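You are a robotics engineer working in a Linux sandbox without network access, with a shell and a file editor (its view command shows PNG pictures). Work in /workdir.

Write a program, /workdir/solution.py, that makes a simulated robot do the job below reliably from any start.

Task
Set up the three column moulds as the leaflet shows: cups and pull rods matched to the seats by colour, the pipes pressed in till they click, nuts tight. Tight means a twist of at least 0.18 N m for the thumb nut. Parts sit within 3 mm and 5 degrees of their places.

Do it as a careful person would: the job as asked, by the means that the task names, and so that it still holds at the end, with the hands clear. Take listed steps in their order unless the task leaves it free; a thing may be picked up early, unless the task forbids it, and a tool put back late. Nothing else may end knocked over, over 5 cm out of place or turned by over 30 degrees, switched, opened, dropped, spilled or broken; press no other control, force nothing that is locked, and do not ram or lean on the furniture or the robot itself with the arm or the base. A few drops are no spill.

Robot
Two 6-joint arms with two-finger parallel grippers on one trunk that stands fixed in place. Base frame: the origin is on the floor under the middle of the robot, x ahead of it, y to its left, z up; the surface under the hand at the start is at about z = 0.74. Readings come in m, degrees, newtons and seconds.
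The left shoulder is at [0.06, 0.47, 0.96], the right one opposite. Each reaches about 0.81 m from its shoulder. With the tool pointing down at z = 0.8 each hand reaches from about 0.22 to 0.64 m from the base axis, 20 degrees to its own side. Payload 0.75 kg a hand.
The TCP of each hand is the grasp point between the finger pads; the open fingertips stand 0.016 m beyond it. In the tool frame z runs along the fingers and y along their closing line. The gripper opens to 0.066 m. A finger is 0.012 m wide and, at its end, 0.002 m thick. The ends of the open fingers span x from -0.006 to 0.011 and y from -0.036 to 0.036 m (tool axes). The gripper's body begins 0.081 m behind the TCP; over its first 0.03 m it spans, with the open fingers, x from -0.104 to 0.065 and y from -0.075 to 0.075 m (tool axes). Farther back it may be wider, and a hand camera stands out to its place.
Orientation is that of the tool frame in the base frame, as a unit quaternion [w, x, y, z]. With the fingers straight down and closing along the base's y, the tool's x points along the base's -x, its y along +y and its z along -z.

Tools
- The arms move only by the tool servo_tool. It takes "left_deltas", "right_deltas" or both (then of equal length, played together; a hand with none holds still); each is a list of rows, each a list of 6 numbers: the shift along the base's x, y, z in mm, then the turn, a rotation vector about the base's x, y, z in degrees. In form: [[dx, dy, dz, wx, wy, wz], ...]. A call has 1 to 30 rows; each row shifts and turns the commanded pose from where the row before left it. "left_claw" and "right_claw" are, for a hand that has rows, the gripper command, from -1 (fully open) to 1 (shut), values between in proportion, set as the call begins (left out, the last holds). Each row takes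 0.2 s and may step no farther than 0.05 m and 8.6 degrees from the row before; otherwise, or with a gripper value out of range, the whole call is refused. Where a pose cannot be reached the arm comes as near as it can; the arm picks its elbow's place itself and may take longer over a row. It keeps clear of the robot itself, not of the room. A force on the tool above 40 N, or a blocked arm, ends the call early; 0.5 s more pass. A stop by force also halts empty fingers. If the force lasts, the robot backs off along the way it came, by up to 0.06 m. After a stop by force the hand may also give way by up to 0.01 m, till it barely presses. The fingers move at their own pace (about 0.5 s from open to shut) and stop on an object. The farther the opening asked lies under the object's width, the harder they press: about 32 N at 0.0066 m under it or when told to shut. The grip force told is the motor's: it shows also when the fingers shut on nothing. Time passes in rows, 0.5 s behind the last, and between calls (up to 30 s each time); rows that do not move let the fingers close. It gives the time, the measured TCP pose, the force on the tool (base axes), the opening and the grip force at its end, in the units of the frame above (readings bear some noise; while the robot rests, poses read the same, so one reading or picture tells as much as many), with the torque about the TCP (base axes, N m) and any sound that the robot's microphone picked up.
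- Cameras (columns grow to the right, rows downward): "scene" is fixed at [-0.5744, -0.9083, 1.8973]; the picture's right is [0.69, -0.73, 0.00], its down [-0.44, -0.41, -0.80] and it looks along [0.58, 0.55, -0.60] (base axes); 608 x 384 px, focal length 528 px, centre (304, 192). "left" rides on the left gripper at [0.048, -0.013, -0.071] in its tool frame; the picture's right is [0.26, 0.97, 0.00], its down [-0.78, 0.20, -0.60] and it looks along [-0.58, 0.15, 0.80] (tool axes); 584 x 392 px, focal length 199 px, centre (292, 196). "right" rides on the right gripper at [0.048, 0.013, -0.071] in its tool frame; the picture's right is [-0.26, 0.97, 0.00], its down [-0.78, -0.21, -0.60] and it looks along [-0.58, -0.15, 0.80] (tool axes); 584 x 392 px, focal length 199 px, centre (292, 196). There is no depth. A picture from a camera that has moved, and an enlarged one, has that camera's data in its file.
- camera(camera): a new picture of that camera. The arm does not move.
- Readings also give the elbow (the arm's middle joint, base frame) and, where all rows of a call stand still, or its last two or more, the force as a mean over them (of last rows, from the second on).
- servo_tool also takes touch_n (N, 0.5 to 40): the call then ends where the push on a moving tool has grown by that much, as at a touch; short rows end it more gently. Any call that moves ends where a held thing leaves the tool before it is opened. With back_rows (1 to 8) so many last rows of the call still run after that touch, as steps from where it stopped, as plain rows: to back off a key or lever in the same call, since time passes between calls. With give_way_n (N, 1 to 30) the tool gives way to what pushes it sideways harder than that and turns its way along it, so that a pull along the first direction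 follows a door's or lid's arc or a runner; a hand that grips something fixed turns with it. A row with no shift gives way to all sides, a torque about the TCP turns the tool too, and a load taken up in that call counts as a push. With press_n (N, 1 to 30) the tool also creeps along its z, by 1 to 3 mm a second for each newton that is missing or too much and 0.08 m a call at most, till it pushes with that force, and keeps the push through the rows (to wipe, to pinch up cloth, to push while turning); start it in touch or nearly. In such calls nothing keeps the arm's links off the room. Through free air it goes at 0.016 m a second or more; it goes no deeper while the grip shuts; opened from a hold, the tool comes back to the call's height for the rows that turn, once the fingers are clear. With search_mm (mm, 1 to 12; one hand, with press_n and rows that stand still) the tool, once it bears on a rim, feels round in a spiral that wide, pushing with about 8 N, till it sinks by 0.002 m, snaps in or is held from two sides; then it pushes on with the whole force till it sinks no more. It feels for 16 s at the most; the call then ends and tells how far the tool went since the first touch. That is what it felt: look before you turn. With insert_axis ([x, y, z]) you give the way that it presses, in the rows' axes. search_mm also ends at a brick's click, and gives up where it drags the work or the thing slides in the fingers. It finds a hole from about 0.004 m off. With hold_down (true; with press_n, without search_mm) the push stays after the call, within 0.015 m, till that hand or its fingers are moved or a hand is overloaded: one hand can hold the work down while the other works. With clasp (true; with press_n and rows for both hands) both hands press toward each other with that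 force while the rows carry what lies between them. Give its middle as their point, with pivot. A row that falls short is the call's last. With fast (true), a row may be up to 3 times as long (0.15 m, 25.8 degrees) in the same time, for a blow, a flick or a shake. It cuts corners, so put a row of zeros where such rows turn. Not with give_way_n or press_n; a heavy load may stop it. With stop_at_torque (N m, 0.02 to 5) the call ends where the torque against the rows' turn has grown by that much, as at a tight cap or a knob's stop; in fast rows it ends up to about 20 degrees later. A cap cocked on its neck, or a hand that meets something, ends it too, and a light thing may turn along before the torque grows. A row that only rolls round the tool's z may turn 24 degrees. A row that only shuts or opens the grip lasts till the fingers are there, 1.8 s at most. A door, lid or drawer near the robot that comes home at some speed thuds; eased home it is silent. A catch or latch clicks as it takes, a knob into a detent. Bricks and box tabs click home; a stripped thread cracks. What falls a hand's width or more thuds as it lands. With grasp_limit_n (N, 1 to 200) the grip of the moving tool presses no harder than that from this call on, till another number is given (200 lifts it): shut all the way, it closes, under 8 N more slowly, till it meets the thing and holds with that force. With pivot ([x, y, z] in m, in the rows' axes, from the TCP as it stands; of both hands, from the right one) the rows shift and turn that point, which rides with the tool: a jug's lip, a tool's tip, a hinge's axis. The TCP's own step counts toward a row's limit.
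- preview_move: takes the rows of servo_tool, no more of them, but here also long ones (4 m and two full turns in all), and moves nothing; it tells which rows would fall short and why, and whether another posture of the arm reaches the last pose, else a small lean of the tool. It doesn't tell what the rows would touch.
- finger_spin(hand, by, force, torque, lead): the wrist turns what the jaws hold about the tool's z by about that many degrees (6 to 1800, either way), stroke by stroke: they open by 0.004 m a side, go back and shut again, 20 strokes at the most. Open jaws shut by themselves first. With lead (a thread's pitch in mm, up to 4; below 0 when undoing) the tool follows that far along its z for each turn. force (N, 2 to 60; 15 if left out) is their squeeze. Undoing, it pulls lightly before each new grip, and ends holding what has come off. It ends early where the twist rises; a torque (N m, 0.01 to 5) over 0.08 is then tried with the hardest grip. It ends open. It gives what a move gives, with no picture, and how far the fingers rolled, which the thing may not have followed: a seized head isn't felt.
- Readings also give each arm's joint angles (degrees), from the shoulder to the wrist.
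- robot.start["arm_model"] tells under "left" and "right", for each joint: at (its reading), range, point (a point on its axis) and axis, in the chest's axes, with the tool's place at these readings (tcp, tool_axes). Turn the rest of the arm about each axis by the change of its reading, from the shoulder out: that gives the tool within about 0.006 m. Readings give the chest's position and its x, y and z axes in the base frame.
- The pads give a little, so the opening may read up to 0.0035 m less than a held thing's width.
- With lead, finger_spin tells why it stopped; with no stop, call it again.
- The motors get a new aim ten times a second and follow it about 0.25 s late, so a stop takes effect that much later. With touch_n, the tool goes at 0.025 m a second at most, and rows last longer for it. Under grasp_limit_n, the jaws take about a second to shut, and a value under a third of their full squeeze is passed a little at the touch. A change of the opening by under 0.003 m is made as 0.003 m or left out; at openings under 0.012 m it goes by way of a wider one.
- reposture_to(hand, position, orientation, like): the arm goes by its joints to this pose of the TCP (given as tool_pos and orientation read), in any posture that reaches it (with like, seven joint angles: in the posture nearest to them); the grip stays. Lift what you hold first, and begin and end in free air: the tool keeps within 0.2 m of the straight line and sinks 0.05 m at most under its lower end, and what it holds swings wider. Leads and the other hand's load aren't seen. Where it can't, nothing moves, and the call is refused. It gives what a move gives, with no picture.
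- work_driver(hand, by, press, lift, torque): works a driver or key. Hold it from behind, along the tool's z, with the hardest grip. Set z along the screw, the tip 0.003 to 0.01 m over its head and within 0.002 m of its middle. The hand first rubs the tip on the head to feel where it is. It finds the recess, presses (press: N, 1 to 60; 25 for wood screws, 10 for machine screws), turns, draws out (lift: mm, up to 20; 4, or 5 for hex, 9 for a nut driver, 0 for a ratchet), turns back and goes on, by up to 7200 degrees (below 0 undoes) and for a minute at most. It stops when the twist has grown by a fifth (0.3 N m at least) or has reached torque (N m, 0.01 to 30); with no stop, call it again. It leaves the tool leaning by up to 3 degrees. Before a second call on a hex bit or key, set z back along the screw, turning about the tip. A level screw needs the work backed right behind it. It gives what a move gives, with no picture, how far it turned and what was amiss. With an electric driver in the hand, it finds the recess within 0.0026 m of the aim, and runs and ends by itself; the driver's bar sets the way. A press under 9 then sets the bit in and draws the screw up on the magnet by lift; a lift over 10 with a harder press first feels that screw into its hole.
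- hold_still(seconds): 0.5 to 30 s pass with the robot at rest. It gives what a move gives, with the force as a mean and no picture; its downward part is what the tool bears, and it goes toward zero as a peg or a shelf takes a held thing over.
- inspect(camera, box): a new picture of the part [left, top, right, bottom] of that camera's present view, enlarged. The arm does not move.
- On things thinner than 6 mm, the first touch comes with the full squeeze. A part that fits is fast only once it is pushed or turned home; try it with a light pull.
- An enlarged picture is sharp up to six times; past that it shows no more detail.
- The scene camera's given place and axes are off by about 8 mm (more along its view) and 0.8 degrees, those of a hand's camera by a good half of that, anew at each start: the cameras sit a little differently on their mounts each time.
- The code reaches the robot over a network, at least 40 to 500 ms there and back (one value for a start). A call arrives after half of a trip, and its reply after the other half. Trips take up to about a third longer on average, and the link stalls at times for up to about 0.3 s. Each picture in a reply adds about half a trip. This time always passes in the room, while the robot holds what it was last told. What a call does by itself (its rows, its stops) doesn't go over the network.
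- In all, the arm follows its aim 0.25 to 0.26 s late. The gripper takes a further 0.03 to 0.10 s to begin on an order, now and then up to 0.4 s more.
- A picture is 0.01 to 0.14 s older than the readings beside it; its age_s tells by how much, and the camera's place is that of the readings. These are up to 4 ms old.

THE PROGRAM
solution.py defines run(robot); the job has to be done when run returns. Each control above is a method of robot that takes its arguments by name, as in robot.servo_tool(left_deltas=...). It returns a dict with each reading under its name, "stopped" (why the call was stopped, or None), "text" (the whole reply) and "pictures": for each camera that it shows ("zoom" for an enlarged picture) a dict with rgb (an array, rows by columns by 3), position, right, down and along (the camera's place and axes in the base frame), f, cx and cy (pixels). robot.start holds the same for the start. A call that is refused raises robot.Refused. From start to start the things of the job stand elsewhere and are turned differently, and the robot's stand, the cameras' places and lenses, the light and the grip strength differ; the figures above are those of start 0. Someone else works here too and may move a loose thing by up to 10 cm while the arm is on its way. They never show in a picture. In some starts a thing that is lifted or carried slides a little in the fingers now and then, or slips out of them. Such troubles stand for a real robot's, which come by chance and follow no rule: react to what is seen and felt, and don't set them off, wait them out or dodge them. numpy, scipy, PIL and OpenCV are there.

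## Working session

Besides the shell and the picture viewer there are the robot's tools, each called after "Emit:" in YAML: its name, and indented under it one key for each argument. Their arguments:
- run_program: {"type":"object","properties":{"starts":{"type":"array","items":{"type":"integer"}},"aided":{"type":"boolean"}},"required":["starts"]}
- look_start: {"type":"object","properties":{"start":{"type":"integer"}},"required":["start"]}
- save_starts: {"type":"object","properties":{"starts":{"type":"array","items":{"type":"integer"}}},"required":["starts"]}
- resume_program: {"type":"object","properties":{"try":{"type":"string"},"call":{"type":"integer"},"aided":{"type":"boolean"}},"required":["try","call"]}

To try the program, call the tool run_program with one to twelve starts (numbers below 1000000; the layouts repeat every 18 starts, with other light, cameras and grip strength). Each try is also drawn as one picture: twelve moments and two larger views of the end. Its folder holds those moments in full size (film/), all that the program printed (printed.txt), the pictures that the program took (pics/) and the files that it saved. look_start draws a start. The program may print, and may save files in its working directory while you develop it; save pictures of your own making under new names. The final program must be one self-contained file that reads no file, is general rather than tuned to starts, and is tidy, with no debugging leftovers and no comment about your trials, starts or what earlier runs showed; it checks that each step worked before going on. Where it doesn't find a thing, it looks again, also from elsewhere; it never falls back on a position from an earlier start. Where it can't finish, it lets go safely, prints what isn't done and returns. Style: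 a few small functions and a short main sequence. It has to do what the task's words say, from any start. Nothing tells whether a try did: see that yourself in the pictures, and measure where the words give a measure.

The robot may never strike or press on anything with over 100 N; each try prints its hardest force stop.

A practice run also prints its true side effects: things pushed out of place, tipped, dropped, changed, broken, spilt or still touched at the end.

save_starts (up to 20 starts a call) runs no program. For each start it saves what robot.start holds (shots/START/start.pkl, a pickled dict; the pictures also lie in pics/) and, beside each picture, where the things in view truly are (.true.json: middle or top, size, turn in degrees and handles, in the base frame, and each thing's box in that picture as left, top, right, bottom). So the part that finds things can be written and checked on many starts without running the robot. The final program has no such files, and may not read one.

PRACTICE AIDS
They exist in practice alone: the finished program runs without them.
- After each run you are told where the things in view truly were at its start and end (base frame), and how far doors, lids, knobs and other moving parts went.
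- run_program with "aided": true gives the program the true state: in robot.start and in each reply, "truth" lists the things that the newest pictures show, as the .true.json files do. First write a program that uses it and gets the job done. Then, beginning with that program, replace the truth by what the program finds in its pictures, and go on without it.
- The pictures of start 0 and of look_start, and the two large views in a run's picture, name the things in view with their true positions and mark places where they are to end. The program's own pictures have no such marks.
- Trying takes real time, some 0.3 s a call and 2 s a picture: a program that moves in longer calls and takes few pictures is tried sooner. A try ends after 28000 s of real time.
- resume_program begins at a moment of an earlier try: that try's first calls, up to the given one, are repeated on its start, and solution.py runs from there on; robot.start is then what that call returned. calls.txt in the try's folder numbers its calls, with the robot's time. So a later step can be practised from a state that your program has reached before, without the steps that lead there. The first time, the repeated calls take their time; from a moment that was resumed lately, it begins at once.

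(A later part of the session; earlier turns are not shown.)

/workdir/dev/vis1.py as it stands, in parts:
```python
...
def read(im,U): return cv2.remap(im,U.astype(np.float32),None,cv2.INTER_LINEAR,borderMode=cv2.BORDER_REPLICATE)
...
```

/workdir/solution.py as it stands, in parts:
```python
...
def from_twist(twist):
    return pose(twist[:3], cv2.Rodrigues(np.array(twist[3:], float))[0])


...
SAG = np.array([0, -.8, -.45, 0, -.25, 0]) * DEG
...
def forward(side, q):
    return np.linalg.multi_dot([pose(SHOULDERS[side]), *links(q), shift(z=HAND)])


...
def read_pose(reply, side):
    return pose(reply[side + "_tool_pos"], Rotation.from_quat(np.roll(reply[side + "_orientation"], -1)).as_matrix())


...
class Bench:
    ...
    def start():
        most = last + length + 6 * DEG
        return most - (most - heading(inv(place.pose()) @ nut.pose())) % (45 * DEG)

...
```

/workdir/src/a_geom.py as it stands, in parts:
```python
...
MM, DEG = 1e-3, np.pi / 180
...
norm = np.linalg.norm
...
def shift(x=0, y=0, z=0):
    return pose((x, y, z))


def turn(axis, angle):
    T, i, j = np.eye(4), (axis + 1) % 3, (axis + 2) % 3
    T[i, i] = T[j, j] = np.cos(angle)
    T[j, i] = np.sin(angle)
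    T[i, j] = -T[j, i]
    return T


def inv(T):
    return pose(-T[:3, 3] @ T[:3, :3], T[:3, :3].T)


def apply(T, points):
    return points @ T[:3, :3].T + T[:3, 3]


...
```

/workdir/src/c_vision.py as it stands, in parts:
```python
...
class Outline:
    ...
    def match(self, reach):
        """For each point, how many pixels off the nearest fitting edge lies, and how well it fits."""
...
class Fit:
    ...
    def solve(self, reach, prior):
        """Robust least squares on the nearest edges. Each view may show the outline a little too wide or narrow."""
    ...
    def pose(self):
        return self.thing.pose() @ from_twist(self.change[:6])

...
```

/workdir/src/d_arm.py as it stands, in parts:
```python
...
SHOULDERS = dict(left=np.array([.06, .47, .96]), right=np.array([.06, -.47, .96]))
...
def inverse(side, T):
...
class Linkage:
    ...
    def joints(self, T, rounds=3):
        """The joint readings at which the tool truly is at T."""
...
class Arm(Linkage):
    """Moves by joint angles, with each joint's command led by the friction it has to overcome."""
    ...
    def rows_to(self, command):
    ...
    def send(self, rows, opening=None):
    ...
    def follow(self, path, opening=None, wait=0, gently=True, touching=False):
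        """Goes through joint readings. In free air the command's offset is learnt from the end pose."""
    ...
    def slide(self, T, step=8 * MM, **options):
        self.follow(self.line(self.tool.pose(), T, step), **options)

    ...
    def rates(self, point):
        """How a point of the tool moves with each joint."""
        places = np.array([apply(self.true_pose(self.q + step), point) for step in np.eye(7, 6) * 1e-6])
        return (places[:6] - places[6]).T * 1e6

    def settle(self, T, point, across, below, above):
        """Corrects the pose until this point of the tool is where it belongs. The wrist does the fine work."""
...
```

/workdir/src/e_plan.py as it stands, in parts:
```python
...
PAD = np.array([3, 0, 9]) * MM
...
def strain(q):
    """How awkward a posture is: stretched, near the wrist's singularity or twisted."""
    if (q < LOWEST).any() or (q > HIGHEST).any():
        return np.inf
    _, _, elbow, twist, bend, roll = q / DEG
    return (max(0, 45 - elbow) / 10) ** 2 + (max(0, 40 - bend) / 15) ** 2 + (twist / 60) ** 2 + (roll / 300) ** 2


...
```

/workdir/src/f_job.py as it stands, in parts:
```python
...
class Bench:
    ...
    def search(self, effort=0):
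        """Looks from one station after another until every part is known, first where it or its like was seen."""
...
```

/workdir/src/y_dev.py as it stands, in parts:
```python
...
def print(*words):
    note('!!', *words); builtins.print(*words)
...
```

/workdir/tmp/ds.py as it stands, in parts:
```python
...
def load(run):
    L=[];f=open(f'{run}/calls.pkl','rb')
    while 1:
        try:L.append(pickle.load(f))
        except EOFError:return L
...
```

```bash
cd /workdir; cat > tmp/rad.py <<'E'
import sys,re,glob,numpy as np
np.set_printoptions(precision=1,floatmode='fixed',sign=' ',suppress=True,linewidth=200)
R=[]
num=lambda s:np.array([float(x) for x in re.findall(r'-?\d+\.?\d*',s)])
for d in glob.glob(f'/workdir/runs/{sys.argv[1]}_start*'):
    lined=None;n=0
    for l in open(d+'/log.txt'):
        m=re.match(r"\s+#(\d+) t\d+\s+\{'(\w+)_deltas.*?\} \[([^]]*)\]",l)
        if m: side,pos=m[2],num(m[3]);n+=1
        if l.startswith('   look'): n=0
        if l.startswith('fetch'): lean=int(re.search(r"', (-?\d+)\)",l)[1])
        if l.startswith('lined up'):
            a=re.findall(r'\[([^]]*)\]',l);lined=num(a[0]),num(a[1]),n
        elif l.startswith('lowered') and lined:
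            name=l.split('[')[0].split();kind,z=name[-2],float(name[-1]);v=num(l.split('[')[1])
            r=pos[:2]-[60,470*(1 if side=='left' else -1)];r/=np.linalg.norm(r);t=np.array([-r[1],r[0]])
            e0=np.array([lined[0][1],-lined[0][0]])-lined[1];e1=v[:2]-lined[1]
            ok=v[2]<dict(cup=4.5,pipe=18.3,brace=20,nut=10,rod=118,collar=8)[kind]
            R.append((kind,lean,ok,e0@r,e0@t,lined[0][2],e1@r,e1@t,lined[2],d.split('start')[1]+side[0]));lined=None
for k in('cup','pipe','brace','nut','rod','collar'):
    for ok in(1,0):
        A=np.array([r[3:9] for r in R if r[0]==k and r[2]==ok])
        if len(A):print('%-7s'%k,ok,'%3d'%len(A),'lined r,t,z; lowered r,t; calls: mean',A.mean(0),'sd',A.std(0))
for k in sorted({r[9] for r in R}):
    L=[r for r in R if r[9]==k];print(k,'%d/%d'%(sum(r[2] for r in L),len(L)),end='; ')
E
python3 tmp/rad.py 023
```

```text
cup     1  37 lined r,t,z; lowered r,t; calls: mean [ 0.0 -0.1  0.4  0.4 -0.1  4.2] sd [ 0.7  0.4  1.8  0.8  0.6  2.6]
cup     0   4 lined r,t,z; lowered r,t; calls: mean [ 0.2 -0.0  1.8  3.4  0.0  5.2] sd [ 0.1  0.4  1.8  1.4  0.2  2.0]
pipe    1  38 lined r,t,z; lowered r,t; calls: mean [ 0.0  0.1  0.5  0.5  0.1  4.9] sd [ 0.8  1.0  1.4  1.3  0.7  2.2]
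pipe    0  48 lined r,t,z; lowered r,t; calls: mean [ 0.0  0.0  1.4  3.3 -0.1  5.0] sd [ 1.3  1.5  2.0  1.6  0.9  2.5]
brace   1  15 lined r,t,z; lowered r,t; calls: mean [ 0.1  0.0  1.0  0.2 -0.2  5.5] sd [ 0.8  0.3  2.1  0.9  0.5  2.0]
brace   0  29 lined r,t,z; lowered r,t; calls: mean [-0.0  0.1  1.2  2.0 -0.2  4.3] sd [ 0.6  0.3  2.0  0.8  0.5  2.3]
nut     1  19 lined r,t,z; lowered r,t; calls: mean [ 0.1  0.1  0.9  0.4 -0.1  4.3] sd [ 0.6  0.4  2.0  0.3  0.5  2.6]
nut     0  42 lined r,t,z; lowered r,t; calls: mean [ 0.0 -0.1  1.0  2.8  0.2  4.1] sd [ 0.5  0.6  2.1  1.3  0.7  2.2]
rod     1  29 lined r,t,z; lowered r,t; calls: mean [-0.1  0.0  1.0  0.4 -0.1  5.4] sd [ 0.7  1.2  1.6  0.9  0.9  2.4]
rod     0  56 lined r,t,z; lowered r,t; calls: mean [ 0.1  0.1  1.1  4.3  0.0  4.9] sd [ 1.3  1.6  1.8  2.1  1.3  2.4]
collar  1  23 lined r,t,z; lowered r,t; calls: mean [ 0.1  0.1  0.0  0.6 -0.1  3.7] sd [ 0.5  0.3  1.4  0.7  0.5  2.5]
collar  0   2 lined r,t,z; lowered r,t; calls: mean [ 0.1  0.0  0.8  3.7 -0.3  5.0] sd [ 0.4  0.0  1.5  0.1  0.7  0.0]
0l 5/11; 0r 10/10; 10l 1/14; 10r 9/13; 12l 1/1; 12r 7/19; 14l 2/12; 14r 12/25; 16l 11/18; 16r 5/13; 1l 2/3; 1r 14/31; 3l 1/4; 3r 8/31; 4l 3/4; 4r 5/8; 5l 11/14; 5r 4/5; 6l 3/5; 6r 14/25; 7l 4/12; 7r 14/23; 8l 7/9; 8r 8/32; 
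```

```bash
cd /workdir; cat > src/z_fine.py <<'E'
import pickle,os
def step(arm,dq,rows=None,shake=0,ease=False):
    n=rows or 3;c0=arm.command.copy();R=[]
    f=np.arange(1,n+1)/n
    if ease: f=np.r_[f[:-1],1-np.array([.55,.3,.15,0])/n]
    w=np.zeros(len(f))
    if shake: w=np.r_[shake*np.array([1,-.7,.45,-.25]),np.zeros(len(f))][:max(len(f),5)];f=np.r_[f,np.ones(5)][:len(w)]
    for a,b in zip(f,w): R+=arm.rows_to(c0+a*dq+b*DEG*np.array([0,0,0,1,0,0]))
    arm.send(R)
def run(robot):
    arms=[Arm(robot,s) for s in SHOULDERS];out=[];rng=np.random.default_rng(int(os.getcwd().split('start')[-1]))
    for arm in arms[::-1]:
        sg=1 if arm.side=='left' else -1
        for kind,z,h,lean in(('rod',.89,168,-36),('rod',.89,168,24),('pipe',.80,108,-36),('nut',.90,15,12)):
            P=shift(.51,.03 if sg>0 else -.11,z);grip=shift(0,0,h*MM)@turn(Y,np.pi-lean*DEG)@pose(-PAD)
            c,T=min([(strain(inverse(arm.side,P@turn(Z,a*DEG)@grip)),P@turn(Z,a*DEG)@grip) for a in range(0,360,15)],key=lambda o:o[0])
            if c>8: continue
            pt=apply(inv(T),P[:3,3]);r=(P[:3,3]-SHOULDERS[arm.side])[:2];r/=norm(r);B=np.array([[*r,0],[-r[1],r[0],0],[0,0,1]])
            miss=lambda:apply(arm.tool.pose(),pt)-P[:3,3]
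            arm.follow([arm.joints(shift(z=.04)@T)],gently=False)
            for rep in range(2):
              for v in ('old','inc','ease','shake'):
                log=[];t0=arm.reply['t'];side=np.r_[rng.normal(size=2)*1.2*MM,0]
                if v=='old':
                    arm.slide(shift(z=.03 if rep else .0045)@T,touching=True)
                    arm.slide(pose(side)@shift(z=6.5*MM)@T);arm.settle(shift(z=4.5*MM)@T,pt,.5*MM,2*MM,4*MM);log.append(B@miss())
                    for zz in(-.5,-5):
                        arm.slide(pose([0,0,zz*MM]-miss())@arm.tool.pose(),4*MM,touching=True);log.append(B@miss())
                else:
                    arm.slide(shift(z=.03 if rep else .009)@T,touching=True)
                    arm.slide(pose(side)@shift(z=10*MM)@T);log.append(B@miss())
                    def go(zz):
                        way=[0,0,zz]-miss();dq=np.zeros(6);dq[2:5]=np.linalg.solve(arm.rates(pt)[:,2:5],way)
                        step(arm,dq,int(norm(way)/MM)+1,.6*(v=='shake' and abs(dq[3])>.06*DEG and zz>0),v=='ease');log.append(B@miss())
                    for k in range(7):
                        m=miss()
                        if k>1 and m[Z]<3.5*MM and norm(m[:2])<.7*MM: break
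                        go(max(2*MM,m[Z]-3*MM) if m[Z]>2.5*MM else m[Z]-.3*MM)
                    go(min(-.5*MM,miss()[Z]-2*MM));go(miss()[Z]-4.5*MM)
                out.append(dict(side=arm.side,kind=kind,lean=lean,rep=rep,v=v,log=np.array(log)/MM,dt=arm.reply['t']-t0,q=arm.q/DEG))
                pickle.dump(out,open('fine.pkl','wb'))
        arm.follow([arm.joints(shift(.3,.3*sg,1.1)@turn(Y,np.pi-.5))],gently=False)
E
cd src; { echo 'import os; os.environ["OMP_NUM_THREADS"]=os.environ["OPENBLAS_NUM_THREADS"]="1"'; cat a_geom.py b_shape.py c_vision.py d_arm.py e_plan.py z_fine.py; } > ../solution.py; cd ..; sed -n 1,40p tmp/mock.py | cut -c1-220
```

```text
# kinematic mock: no vision, no contact. Catches code errors and planning failures.
import sys,json,pickle,time,os
os.makedirs('/workdir/tmp/m%s'%sys.argv[1],exist_ok=True);os.chdir('/workdir/tmp/m%s'%sys.argv[1]);exec(open('/workdir/solution.py').read())
class Mock:
    Refused=RuntimeError
    def __init__(s,st):
        s.start=pickle.load(open(f'/workdir/shots/{st}/start.pkl','rb'));s.t=0;s.n=0
        s.T={k:forward(k,inverse(k,read_pose(s.start,k))+SAG) for k in SHOULDERS};s.o=dict(left=.066,right=.066)
    def servo_tool(s,**k):
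        r=dict(stopped=None,text='',heard='snap' if s.n%9 else '');s.n+=1
        for side in SHOULDERS:
            for row in k.get(side+'_deltas',[]):
                assert norm(row[:3])<50 and norm(row[3:])<8.6
                T=s.T[side];s.T[side]=pose(T[:3,3]+np.array(row[:3])*MM,from_twist(np.r_[0,0,0,np.array(row[3:])*DEG])[:3,:3]@T[:3,:3]);s.t+=.2
            b=SPY.bench;arm=b.arms[side=='right'];q=inverse(side,s.T[side])-SAG
            q-=np.clip(arm.command-SAG-arm.goal,-PLAY,PLAY) if hasattr(arm,'goal') else 0
            T=forward(side,q);near=min(b.parts,key=lambda p:norm(apply(p.pose(),[0,0,p.grip_heights[0]])-T[:3,3])-.07*(p.kind=='brace' and not p.place))
            if side+'_deltas' in k and ((q<LOWEST-.05)|(q>HIGHEST+.05)).any(): OUT[-1]=OUT[-1].rstrip('!')+'!'
            if side+'_claw' in k:
                assert -1<=k[side+'_claw']<=1
                s.o[side]=(1-k[side+'_claw'])/2*.066 or near.width-MM
            tq=-.5*(near.kind=='nut' and near.place is not None and near.place.height(near)<.6*MM)*T[:3,Z]
            r.update({side+'_tool_pos':T[:3,3],side+'_orientation':np.roll(Rotation.from_matrix(T[:3,:3]).as_quat(),1),side+'_opening':s.o[side],side+'_force':[0,0,0],side+'_torque':tq.tolist(),side+'_gripper_force':30})
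        s.t+=.7;r['t']=s.t;return r
class F: quality=.8;count=100;merit=lambda:.8
def look(self,arms,first=(),points=None,others=0):
    SPY.bench=self;SPY.r.t+=len(arms);return [None]*len(arms),{p:F for p in self.parts if p.known}
Bench.look=look
def spot(view,part,anyhow,least):
    if part.upset: part.lay(DROP(part));part.known=True;return
    for t in THINGS:
        if t['name'].split()[-1]==part.kind and (part.colour not in SEAT_X or part.colour in t['name']):
            THINGS.remove(t);part.lay(true_pose(t));part.known=True;return
    if part.kind=='rod': part.lay(shift(.6,-.4,TRAY));part.known=True
_lower=Bench.lower
def lower(arm,place,z): return _lower(arm,place,max(z,place.slack*(arm.held.kind=='nut')))
Bench.lower=staticmethod(lower)
_path=Room.path
def path(self,arm,goal,balls):
    P=_path(self,arm,goal,balls);g=min(self.clearance(arm,arm.true_pose(q),q,balls) for a,b in zip([arm.q]+P,P) for q in np.linspace(a,b,20))
```

```bash
cd /workdir; mkdir -p tmp/x_start3; cat > tmp/mockx.py <<'E'
import os,pickle
os.chdir('/workdir/tmp/x_start3');exec(open('/workdir/solution.py').read())
class Mock:
    def __init__(s):
        s.start=pickle.load(open('/workdir/shots/3/start.pkl','rb'));s.t=0;s.n=0
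        s.T={k:forward(k,inverse(k,read_pose(s.start,k))+SAG) for k in SHOULDERS};s.low=9
    def servo_tool(s,**k):
        r=dict(stopped=None);s.n+=1
        for side in SHOULDERS:
            for row in k.get(side+'_deltas',[]):
                assert norm(row[:3])<50 and norm(row[3:])<8.6
                T=s.T[side];s.T[side]=pose(T[:3,3]+np.array(row[:3])*MM,from_twist(np.r_[0,0,0,np.array(row[3:])*DEG])[:3,:3]@T[:3,:3]);s.t+=.2;s.low=min(s.low,T[2,3])
            T=forward(side,inverse(side,s.T[side])-SAG)
            r.update({side+'_tool_pos':T[:3,3],side+'_orientation':np.roll(Rotation.from_matrix(T[:3,:3]).as_quat(),1),side+'_opening':.066})
        s.t+=.7;r['t']=s.t;return r
m=Mock();run(m);print(m.n,m.t,m.low)
np.set_printoptions(precision=1,suppress=True,linewidth=200)
for o in pickle.load(open('fine.pkl','rb')):
    if o['v']=='inc' and o['rep']==0: print(o['side'],o['kind'],o['lean'],o['q'],o['log'][:,2])
E
python3 tmp/mockx.py
```

```text
345 765.1000000000287 0.9103423953110192
right rod -36 [  40.8   29.9   61.1   -7.5   53.7 -166.9] [11.4  8.4  5.4  2.4 -0.5 -5. ]
right rod 24 [37.5 41.9 37.   3.2 77.9 -7.4] [10.   7.   4.   2.  -0.5 -5. ]
right pipe -36 [  44.9   38.2   78.1  -30.7   33.7 -132.3] [ 9.1  6.1  3.1 -0.5 -5. ]
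right nut 12 [38.  51.  46.4  2.  70.6 -7.2] [ 5.7  2.8  2.  -0.5 -5. ]
left rod -36 [-47.7  43.9  38.4  11.1  63.5 161. ] [14.8 11.8  8.8  5.8  2.8 -0.5 -5. ]
left pipe -36 [ -40.3   47.    62.5  -19.4   36.8 -150.3] [ 5.5  2.6  2.  -0.5 -5. ]
```

Emit:
run_program:
  starts: [1,3,8,10,12]
  aided: true

```text
start 1: the program ran to its end; ended at 868 s after 438 calls; force stops 0; side effects: none; picture: runs/024_start1/film.png
truly, at the start (base frame, m): column mould base middle [0.512, -0.115, 0.803], turned -84.0 degrees; pink base cup middle [0.369, -0.076, 0.756], turned 90.0 degrees; pink pull rod middle [0.569, -0.426, 0.833], turned 90.0 degrees; pouring collar middle [0.373, 0.121, 0.761], turned 88.0 degrees; yellow base cup middle [0.369, -0.156, 0.756], turned 90.0 degrees; yellow pull rod middle [0.349, -0.426, 0.833], turned 90.0 degrees; pouring collar middle [0.464, 0.117, 0.761], turned 88.0 degrees; blue base cup middle [0.369, 0.004, 0.756], turned 90.0 degrees; blue pull rod middle [0.459, -0.426, 0.833], turned 90.0 degrees; pouring collar middle [0.556, 0.113, 0.761], turned 88.0 degrees; wooden brace middle [0.459, -0.348, 0.749], turned 180.0 degrees; mould pipe middle [0.376, 0.203, 0.804], turned 88.0 degrees; mould pipe middle [0.441, 0.214, 0.804], turned 159.0 degrees; mould pipe middle [0.56, 0.195, 0.804], turned 88.0 degrees; thumb nut middle [0.308, -0.183, 0.751], turned -11.0 degrees; thumb nut middle [0.393, -0.228, 0.753], turned 90.0 degrees
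truly, at the end (base frame, m): column mould base middle [0.512, -0.115, 0.803], turned -84.0 degrees; pink base cup middle [0.369, -0.076, 0.756], turned 90.0 degrees; pink pull rod middle [0.569, -0.426, 0.833], turned 90.0 degrees; pouring collar middle [0.373, 0.121, 0.761], turned 88.0 degrees; yellow base cup middle [0.369, -0.156, 0.756], turned 90.0 degrees; yellow pull rod middle [0.349, -0.426, 0.833], turned 90.0 degrees; pouring collar middle [0.464, 0.117, 0.761], turned 88.0 degrees; blue base cup middle [0.369, 0.004, 0.756], turned 90.0 degrees; blue pull rod middle [0.459, -0.426, 0.833], turned 90.0 degrees; pouring collar middle [0.556, 0.113, 0.761], turned 88.0 degrees; wooden brace middle [0.459, -0.348, 0.749], turned 180.0 degrees; mould pipe middle [0.376, 0.203, 0.804], turned 88.0 degrees; mould pipe middle [0.441, 0.214, 0.804], turned 159.0 degrees; mould pipe middle [0.56, 0.195, 0.804], turned 88.0 degrees; thumb nut middle [0.308, -0.183, 0.751], turned -11.0 degrees; thumb nut middle [0.393, -0.228, 0.753], turned 90.0 degrees

start 3: the program ran to its end; ended at 1039 s after 452 calls; force stops 0; side effects: none; picture: runs/024_start3/film.png
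truly, at the start (base frame, m): column mould base middle [0.523, -0.119, 0.803], turned -84.0 degrees; pink base cup middle [0.35, -0.079, 0.756], turned 104.0 degrees; pink pull rod middle [0.549, -0.429, 0.833], turned 90.0 degrees; pouring collar middle [0.377, 0.127, 0.761], turned 86.0 degrees; yellow base cup middle [0.369, -0.156, 0.756], turned 90.0 degrees; yellow pull rod middle [0.329, -0.428, 0.833], turned 90.0 degrees; pouring collar middle [0.46, 0.101, 0.761], turned 64.0 degrees; blue base cup middle [0.369, 0.004, 0.756], turned 90.0 degrees; blue pull rod middle [0.439, -0.429, 0.833], turned 90.0 degrees; pouring collar middle [0.56, 0.113, 0.761], turned 86.0 degrees; wooden brace middle [0.44, -0.351, 0.749], turned 180.0 degrees; mould pipe middle [0.383, 0.209, 0.804], turned 86.0 degrees; mould pipe middle [0.449, 0.221, 0.804], turned 86.0 degrees; mould pipe middle [0.566, 0.195, 0.804], turned 86.0 degrees; thumb nut middle [0.308, -0.244, 0.751], turned -68.0 degrees; thumb nut middle [0.393, -0.228, 0.753], turned 90.0 degrees
truly, at the end (base frame, m): column mould base middle [0.523, -0.119, 0.803], turned -84.0 degrees; pink base cup middle [0.35, -0.079, 0.756], turned 104.0 degrees; pink pull rod middle [0.549, -0.429, 0.833], turned 90.0 degrees; pouring collar middle [0.377, 0.127, 0.761], turned 86.0 degrees; yellow base cup middle [0.369, -0.156, 0.756], turned 90.0 degrees; yellow pull rod middle [0.329, -0.428, 0.833], turned 90.0 degrees; pouring collar middle [0.46, 0.101, 0.761], turned 64.0 degrees; blue base cup middle [0.369, 0.004, 0.756], turned 90.0 degrees; blue pull rod middle [0.439, -0.429, 0.833], turned 90.0 degrees; pouring collar middle [0.56, 0.113, 0.761], turned 86.0 degrees; wooden brace middle [0.44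, -0.351, 0.749], turned 180.0 degrees; mould pipe middle [0.383, 0.209, 0.804], turned 86.0 degrees; mould pipe middle [0.449, 0.221, 0.804], turned 86.0 degrees; mould pipe middle [0.566, 0.195, 0.804], turned 86.0 degrees; thumb nut middle [0.308, -0.244, 0.751], turned -68.0 degrees; thumb nut middle [0.393, -0.228, 0.753], turned 90.0 degrees

start 8: the program ran to its end; ended at 1000 s after 467 calls; force stops 0; side effects: none; picture: runs/024_start8/film.png
truly, at the start (base frame, m): column mould base middle [0.495, -0.014, 0.803], turned -92.0 degrees; pink base cup middle [0.369, 0.024, 0.756], turned 90.0 degrees; pink pull rod middle [0.569, -0.326, 0.833], turned 90.0 degrees; pouring collar middle [0.365, 0.23, 0.761], turned 89.0 degrees; yellow base cup middle [0.369, -0.056, 0.756], turned 90.0 degrees; yellow pull rod middle [0.349, -0.326, 0.833], turned 90.0 degrees; pouring collar middle [0.457, 0.229, 0.761], turned 89.0 degrees; blue base cup middle [0.369, 0.104, 0.756], turned 90.0 degrees; blue pull rod middle [0.436, -0.311, 0.833], turned -78.0 degrees; pouring collar middle [0.549, 0.228, 0.761], turned 89.0 degrees; wooden brace middle [0.459, -0.248, 0.749], turned 180.0 degrees; mould pipe middle [0.366, 0.312, 0.804], turned 89.0 degrees; mould pipe middle [0.458, 0.311, 0.804], turned 89.0 degrees; mould pipe middle [0.55, 0.31, 0.804], turned 89.0 degrees; thumb nut middle [0.296, -0.022, 0.749], turned -116.0 degrees; thumb nut middle [0.393, -0.128, 0.753], turned 90.0 degrees
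truly, at the end (base frame, m): column mould base middle [0.495, -0.014, 0.803], turned -92.0 degrees; pink base cup middle [0.369, 0.024, 0.756], turned 90.0 degrees; pink pull rod middle [0.569, -0.326, 0.833], turned 90.0 degrees; pouring collar middle [0.365, 0.23, 0.761], turned 89.0 degrees; yellow base cup middle [0.369, -0.056, 0.756], turned 90.0 degrees; yellow pull rod middle [0.349, -0.326, 0.833], turned 90.0 degrees; pouring collar middle [0.457, 0.229, 0.761], turned 89.0 degrees; blue base cup middle [0.369, 0.104, 0.756], turned 90.0 degrees; blue pull rod middle [0.436, -0.311, 0.833], turned -78.0 degrees; pouring collar middle [0.549, 0.228, 0.761], turned 89.0 degrees; wooden brace middle [0.459, -0.248, 0.749], turned 180.0 degrees; mould pipe middle [0.366, 0.312, 0.804], turned 89.0 degrees; mould pipe middle [0.458, 0.311, 0.804], turned 89.0 degrees; mould pipe middle [0.55, 0.31, 0.804], turned 89.0 degrees; thumb nut middle [0.296, -0.022, 0.749], turned -116.0 degrees; thumb nut middle [0.393, -0.128, 0.753], turned 90.0 degrees

start 10: the program ran to its end; ended at 895 s after 473 calls; force stops 0; side effects: none; picture: runs/024_start10/film.png
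truly, at the start (base frame, m): column mould base middle [0.5, -0.124, 0.803], turned -87.0 degrees; pink base cup middle [0.369, -0.076, 0.756], turned 90.0 degrees; pink pull rod middle [0.569, -0.426, 0.833], turned 90.0 degrees; pouring collar middle [0.363, 0.155, 0.761], turned 90.0 degrees; yellow base cup middle [0.369, -0.156, 0.756], turned 90.0 degrees; yellow pull rod middle [0.349, -0.426, 0.833], turned 90.0 degrees; pouring collar middle [0.455, 0.154, 0.761], turned 90.0 degrees; blue base cup middle [0.369, 0.004, 0.756], turned 90.0 degrees; blue pull rod middle [0.474, -0.411, 0.833], turned 1.0 degrees; pouring collar middle [0.547, 0.154, 0.761], turned 90.0 degrees; wooden brace middle [0.459, -0.348, 0.749], turned 180.0 degrees; mould pipe middle [0.363, 0.237, 0.804], turned 90.0 degrees; mould pipe middle [0.426, 0.225, 0.766], turned 30.0 degrees; mould pipe middle [0.547, 0.236, 0.804], turned 90.0 degrees; thumb nut middle [0.308, -0.183, 0.751], turned -34.0 degrees; thumb nut middle [0.393, -0.228, 0.753], turned 90.0 degrees
truly, at the end (base frame, m): column mould base middle [0.5, -0.124, 0.803], turned -87.0 degrees; pink base cup middle [0.369, -0.076, 0.756], turned 90.0 degrees; pink pull rod middle [0.569, -0.426, 0.833], turned 90.0 degrees; pouring collar middle [0.363, 0.155, 0.761], turned 90.0 degrees; yellow base cup middle [0.369, -0.156, 0.756], turned 90.0 degrees; yellow pull rod middle [0.349, -0.426, 0.833], turned 90.0 degrees; pouring collar middle [0.455, 0.154, 0.761], turned 90.0 degrees; blue base cup middle [0.369, 0.004, 0.756], turned 90.0 degrees; blue pull rod middle [0.474, -0.411, 0.833], turned 1.0 degrees; pouring collar middle [0.547, 0.154, 0.761], turned 90.0 degrees; wooden brace middle [0.459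, -0.348, 0.749], turned 180.0 degrees; mould pipe middle [0.363, 0.237, 0.804], turned 90.0 degrees; mould pipe middle [0.426, 0.225, 0.766], turned 30.0 degrees; mould pipe middle [0.547, 0.236, 0.804], turned 90.0 degrees; thumb nut middle [0.308, -0.183, 0.751], turned -34.0 degrees; thumb nut middle [0.393, -0.228, 0.753], turned 90.0 degrees

start 12: the program ran to its end; ended at 962 s after 472 calls; force stops 0; side effects: none; picture: runs/024_start12/film.png
truly, at the start (base frame, m): column mould base middle [0.505, -0.107, 0.803], turned -91.0 degrees; pink base cup middle [0.369, -0.076, 0.756], turned 90.0 degrees; pink pull rod middle [0.607, -0.426, 0.833], turned 88.0 degrees; pouring collar middle [0.367, 0.127, 0.761], turned 90.0 degrees; yellow base cup middle [0.369, -0.156, 0.756], turned 90.0 degrees; yellow pull rod middle [0.387, -0.42, 0.833], turned 88.0 degrees; pouring collar middle [0.459, 0.127, 0.761], turned 90.0 degrees; blue base cup middle [0.369, 0.004, 0.756], turned 90.0 degrees; blue pull rod middle [0.497, -0.423, 0.833], turned 88.0 degrees; pouring collar middle [0.551, 0.127, 0.761], turned 90.0 degrees; wooden brace middle [0.5, -0.345, 0.749], turned 178.0 degrees; mould pipe middle [0.367, 0.209, 0.804], turned 90.0 degrees; mould pipe middle [0.467, 0.223, 0.766], turned 99.0 degrees; mould pipe middle [0.551, 0.209, 0.804], turned 90.0 degrees; thumb nut middle [0.292, -0.238, 0.749], turned 174.0 degrees; thumb nut middle [0.393, -0.228, 0.753], turned 90.0 degrees
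truly, at the end (base frame, m): column mould base middle [0.505, -0.107, 0.803], turned -91.0 degrees; pink base cup middle [0.369, -0.076, 0.756], turned 90.0 degrees; pink pull rod middle [0.607, -0.426, 0.833], turned 88.0 degrees; pouring collar middle [0.367, 0.127, 0.761], turned 90.0 degrees; yellow base cup middle [0.369, -0.156, 0.756], turned 90.0 degrees; yellow pull rod middle [0.387, -0.42, 0.833], turned 88.0 degrees; pouring collar middle [0.459, 0.127, 0.761], turned 90.0 degrees; blue base cup middle [0.369, 0.004, 0.756], turned 90.0 degrees; blue pull rod middle [0.497, -0.423, 0.833], turned 88.0 degrees; pouring collar middle [0.551, 0.127, 0.761], turned 90.0 degrees; wooden brace middle [0.5, -0.345, 0.749], turned 178.0 degrees; mould pipe middle [0.367, 0.209, 0.804], turned 90.0 degrees; mould pipe middle [0.467, 0.223, 0.766], turned 99.0 degrees; mould pipe middle [0.551, 0.209, 0.804], turned 90.0 degrees; thumb nut middle [0.292, -0.238, 0.749], turned 174.0 degrees; thumb nut middle [0.393, -0.228, 0.753], turned 90.0 degrees
```

```bash
cd /workdir; cat > tmp/fa.py <<'E'
import pickle,glob,sys,numpy as np
np.set_printoptions(precision=1,floatmode='fixed',sign=' ',suppress=True,linewidth=200)
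O=[dict(o,st=f.split('start')[1].split('/')[0]) for f in glob.glob(f'/workdir/runs/{sys.argv[1]}_start*/fine.pkl') for o in pickle.load(open(f,'rb'))]
def show(name,L):
    A=np.array([np.r_[o['log'][-3],o['log'][-2],o['log'][-1]] for o in L]);d=np.hypot(A[:,3],A[:,4])
    print('%-22s n%3d'%(name,len(L)),'mean',A.mean(0),'sd',A.std(0),'<1:%.2f <1.5:%.2f'%((d<1).mean(),(d<1.5).mean()),'t %.0f'%np.mean([o['dt'] for o in L]))
V=list(dict.fromkeys(o['v'] for o in O))
for v in V:
    for rep in sorted({o['rep'] for o in O}): show(f'{v} rep{rep}',[o for o in O if o['v']==v and o['rep']==rep])
for k in dict.fromkeys((o['side'],o['kind'],o['lean']) for o in O):
    for v in V: show(f'{k[0][0]} {k[1]} {k[2]} {v}',[o for o in O if o['v']==v and (o['side'],o['kind'],o['lean'])==k])
E
python3 tmp/fa.py 024
```

```text
old rep0               n 30 mean [-0.2  0.0  5.7  1.0 -0.0  1.2  1.1  0.3 -3.5] sd [ 0.9  0.8  1.6  1.2  0.7  1.7  1.4  1.3  1.9] <1:0.23 <1.5:0.53 t 19
old rep1               n 30 mean [-0.0  0.0  5.4  0.5  0.1  0.6  0.4  0.1 -3.8] sd [ 0.9  0.8  2.0  1.0  0.7  1.6  1.1  1.0  1.7] <1:0.50 <1.5:0.77 t 22
inc rep0               n 30 mean [-0.0 -0.1  0.8  0.4 -0.0 -0.2 -0.4  0.1 -5.0] sd [ 0.5  0.7  1.6  1.0  1.0  1.6  1.2  0.9  2.1] <1:0.50 <1.5:0.67 t 15
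inc rep1               n 30 mean [-0.1  0.0  0.4  0.4  0.2 -1.0  0.2  0.2 -5.7] sd [ 1.0  1.1  1.6  1.1  1.0  1.5  0.9  0.9  2.0] <1:0.47 <1.5:0.63 t 17
ease rep0              n 30 mean [ 0.1 -0.1  0.8  0.3  0.1 -0.9  0.1  0.1 -4.8] sd [ 1.2  0.9  1.2  1.2  0.8  1.5  1.0  1.2  2.2] <1:0.40 <1.5:0.60 t 22
ease rep1              n 30 mean [ 0.0  0.1  0.6  0.2  0.1 -1.0  0.0  0.3 -5.3] sd [ 0.7  0.8  1.0  1.3  1.0  1.8  0.8  1.3  1.8] <1:0.60 <1.5:0.70 t 21
shake rep0             n 30 mean [ 0.0  0.2  0.7  0.5 -0.0 -0.8  0.2  0.1 -5.1] sd [ 0.8  0.9  1.8  0.8  0.7  1.6  0.8  0.9  2.4] <1:0.53 <1.5:0.83 t 18
shake rep1             n 30 mean [-0.2 -0.1  0.5  0.4 -0.0 -0.6  0.1  0.0 -5.2] sd [ 0.6  0.7  1.5  1.2  0.8  1.6  0.8  0.7  1.8] <1:0.43 <1.5:0.63 t 17
r rod -36 old          n 10 mean [ 0.2 -0.1  5.6  0.9  0.1  0.3  0.8  0.4 -4.0] sd [ 0.5  1.0  1.4  1.3  0.9  1.1  1.8  1.5  1.2] <1:0.10 <1.5:0.40 t 21
r rod -36 inc          n 10 mean [-0.6  0.1  0.1  0.8  0.3  0.0 -0.5  0.3 -5.8] sd [ 0.7  1.0  1.5  1.2  0.4  1.4  1.0  1.0  1.6] <1:0.50 <1.5:0.70 t 17
r rod -36 ease         n 10 mean [-0.3 -0.2  0.4  0.6 -0.1 -0.6 -0.1 -0.3 -5.0] sd [ 0.6  0.9  1.2  1.4  0.6  1.4  0.8  1.1  1.6] <1:0.50 <1.5:0.60 t 22
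r rod -36 shake        n 10 mean [ 0.1  0.4  1.1  0.4  0.5 -1.1 -0.0 -0.1 -4.7] sd [ 0.8  0.9  1.2  0.7  0.5  1.2  0.8  0.8  1.9] <1:0.50 <1.5:0.90 t 18
r rod 24 old           n 10 mean [ 0.0  0.2  5.8  1.0  0.1  0.9  0.7  0.2 -4.7] sd [ 0.9  1.0  1.5  1.3  0.7  2.6  1.6  1.2  1.7] <1:0.40 <1.5:0.70 t 23
r rod 24 inc           n 10 mean [ 0.1 -0.4 -0.4  1.2  0.2 -1.6 -0.0  0.0 -7.0] sd [ 0.9  1.4  1.6  1.0  1.0  1.6  1.8  1.0  2.1] <1:0.40 <1.5:0.50 t 17
r rod 24 ease          n 10 mean [-0.2 -0.3  0.6  0.1  0.8 -1.3  0.3  0.1 -5.1] sd [ 1.2  1.0  0.9  1.6  1.0  2.2  0.9  0.9  2.2] <1:0.40 <1.5:0.60 t 22
r rod 24 shake         n 10 mean [-0.6  0.2  0.1  1.0 -0.1 -0.8  0.2 -0.2 -6.0] sd [ 0.7  0.4  1.8  1.0  0.5  1.7  1.1  0.5  2.6] <1:0.50 <1.5:0.60 t 18
r pipe -36 old         n 10 mean [-0.2  0.1  4.5  0.9 -0.1  1.8  0.9 -0.1 -2.9] sd [ 0.7  0.4  1.3  1.0  0.6  1.4  0.8  0.6  1.1] <1:0.40 <1.5:0.70 t 18
r pipe -36 inc         n 10 mean [ 0.0  0.1  0.6  0.3 -0.0 -0.9 -0.4  0.6 -5.7] sd [ 0.6  1.0  1.6  1.0  1.0  1.4  0.8  0.9  1.7] <1:0.30 <1.5:0.60 t 17
r pipe -36 ease        n 10 mean [ 0.4  0.3  0.7  0.2 -0.3 -1.3 -0.1  0.1 -5.7] sd [ 1.3  1.0  1.0  0.9  1.0  1.0  1.0  1.4  1.6] <1:0.40 <1.5:0.60 t 22
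r pipe -36 shake       n 10 mean [ 0.2 -0.0 -0.1  0.5 -0.1 -0.9 -0.3  0.1 -5.7] sd [ 0.8  0.8  1.0  0.9  1.0  1.3  0.6  0.6  1.4] <1:0.50 <1.5:0.80 t 19
r nut 12 old           n 10 mean [ 0.1  0.1  5.8  0.8  0.1  1.2  0.9  0.1 -3.5] sd [ 0.9  0.4  1.9  0.9  0.3  1.3  1.1  0.8  1.9] <1:0.60 <1.5:0.70 t 19
r nut 12 inc           n 10 mean [-0.0 -0.1  1.6  0.1  0.1  0.3  0.1  0.2 -4.1] sd [ 0.3  0.3  1.3  0.6  0.3  1.1  0.8  0.4  1.8] <1:0.80 <1.5:1.00 t 15
r nut 12 ease          n 10 mean [ 0.1 -0.2  1.5 -0.2  0.1 -0.5  0.4 -0.0 -4.2] sd [ 0.6  0.5  0.7  1.3  0.9  1.5  0.9  0.7  1.6] <1:0.40 <1.5:0.70 t 19
r nut 12 shake         n 10 mean [-0.1  0.0  1.5  0.4 -0.1 -0.0  0.2 -0.2 -4.4] sd [ 0.3  0.3  1.6  1.0  0.4  1.4  0.8  0.8  2.8] <1:0.50 <1.5:0.80 t 15
l rod -36 old          n 10 mean [-0.7  0.1  6.5  0.5  0.2 -0.3  0.6  0.2 -4.9] sd [ 1.2  1.1  2.1  1.2  0.7  1.1  1.3  1.4  1.5] <1:0.30 <1.5:0.60 t 21
l rod -36 inc          n 10 mean [ 0.6 -0.1  0.6 -0.2 -0.1 -1.1  0.5  0.1 -4.3] sd [ 1.2  0.7  1.5  1.0  1.3  1.3  0.5  0.9  1.7] <1:0.60 <1.5:0.60 t 16
l rod -36 ease         n 10 mean [ 0.4  0.2  0.9  0.9 -0.4 -0.4 -0.1  1.1 -4.6] sd [ 1.1  0.9  1.5  1.1  0.9  1.9  0.9  1.6  2.1] <1:0.60 <1.5:0.60 t 23
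l rod -36 shake        n 10 mean [-0.2 -0.3  0.2  0.4 -0.3 -0.8  0.6  0.6 -4.9] sd [ 0.7  1.1  2.3  1.0  1.1  2.4  0.7  0.8  1.7] <1:0.40 <1.5:0.60 t 17
l pipe -36 old         n 10 mean [-0.2 -0.4  4.9  0.3 -0.1  1.5  0.8  0.3 -2.1] sd [ 1.1  0.6  1.9  0.8  0.7  1.2  0.9  1.1  1.3] <1:0.40 <1.5:0.80 t 21
l pipe -36 inc         n 10 mean [-0.3 -0.0  1.1  0.3  0.2 -0.3 -0.3 -0.2 -5.2] sd [ 0.3  0.4  1.6  0.6  1.2  2.0  0.9  0.8  2.0] <1:0.30 <1.5:0.50 t 15
l pipe -36 ease        n 10 mean [ 0.1  0.1  0.3 -0.2  0.4 -1.7 -0.0  0.2 -5.7] sd [ 0.3  0.8  0.8  0.6  0.7  1.1  0.8  1.0  2.3] <1:0.70 <1.5:0.80 t 22
l pipe -36 shake       n 10 mean [ 0.1  0.0  1.0 -0.1  0.0 -0.6  0.1  0.1 -5.2] sd [ 0.9  0.8  0.8  1.2  0.5  1.2  0.6  0.7  1.3] <1:0.50 <1.5:0.70 t 17
```

```bash
cd /workdir; ls; wc -l src/*.py; cat build
```

```text
__pycache__
build
dev
lg
log.txt
pics
runs
shots
solution.py
src
start0
tmp
vw
  128 src/a_geom.py
  140 src/b_shape.py
  260 src/c_vision.py
  184 src/d_arm.py
  204 src/e_plan.py
  382 src/f_job.py
  242 src/g_job.py
   71 src/y_dev.py
   16 src/y_scen.py
   67 src/z_exp.py
   76 src/z_exp2.py
   42 src/z_fine.py
   38 src/z_hyst.py
    8 src/z_sur.py
 1858 total
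#!/bin/bash
# ./build [files]: concatenates the sources into solution.py
cd /workdir/src; { echo 'import os; os.environ["OMP_NUM_THREADS"]=os.environ["OPENBLAS_NUM_THREADS"]="1"'; cat [a-x]_*.py "$@"; } > ../solution.py; python3 -m py_compile ../solution.py
```

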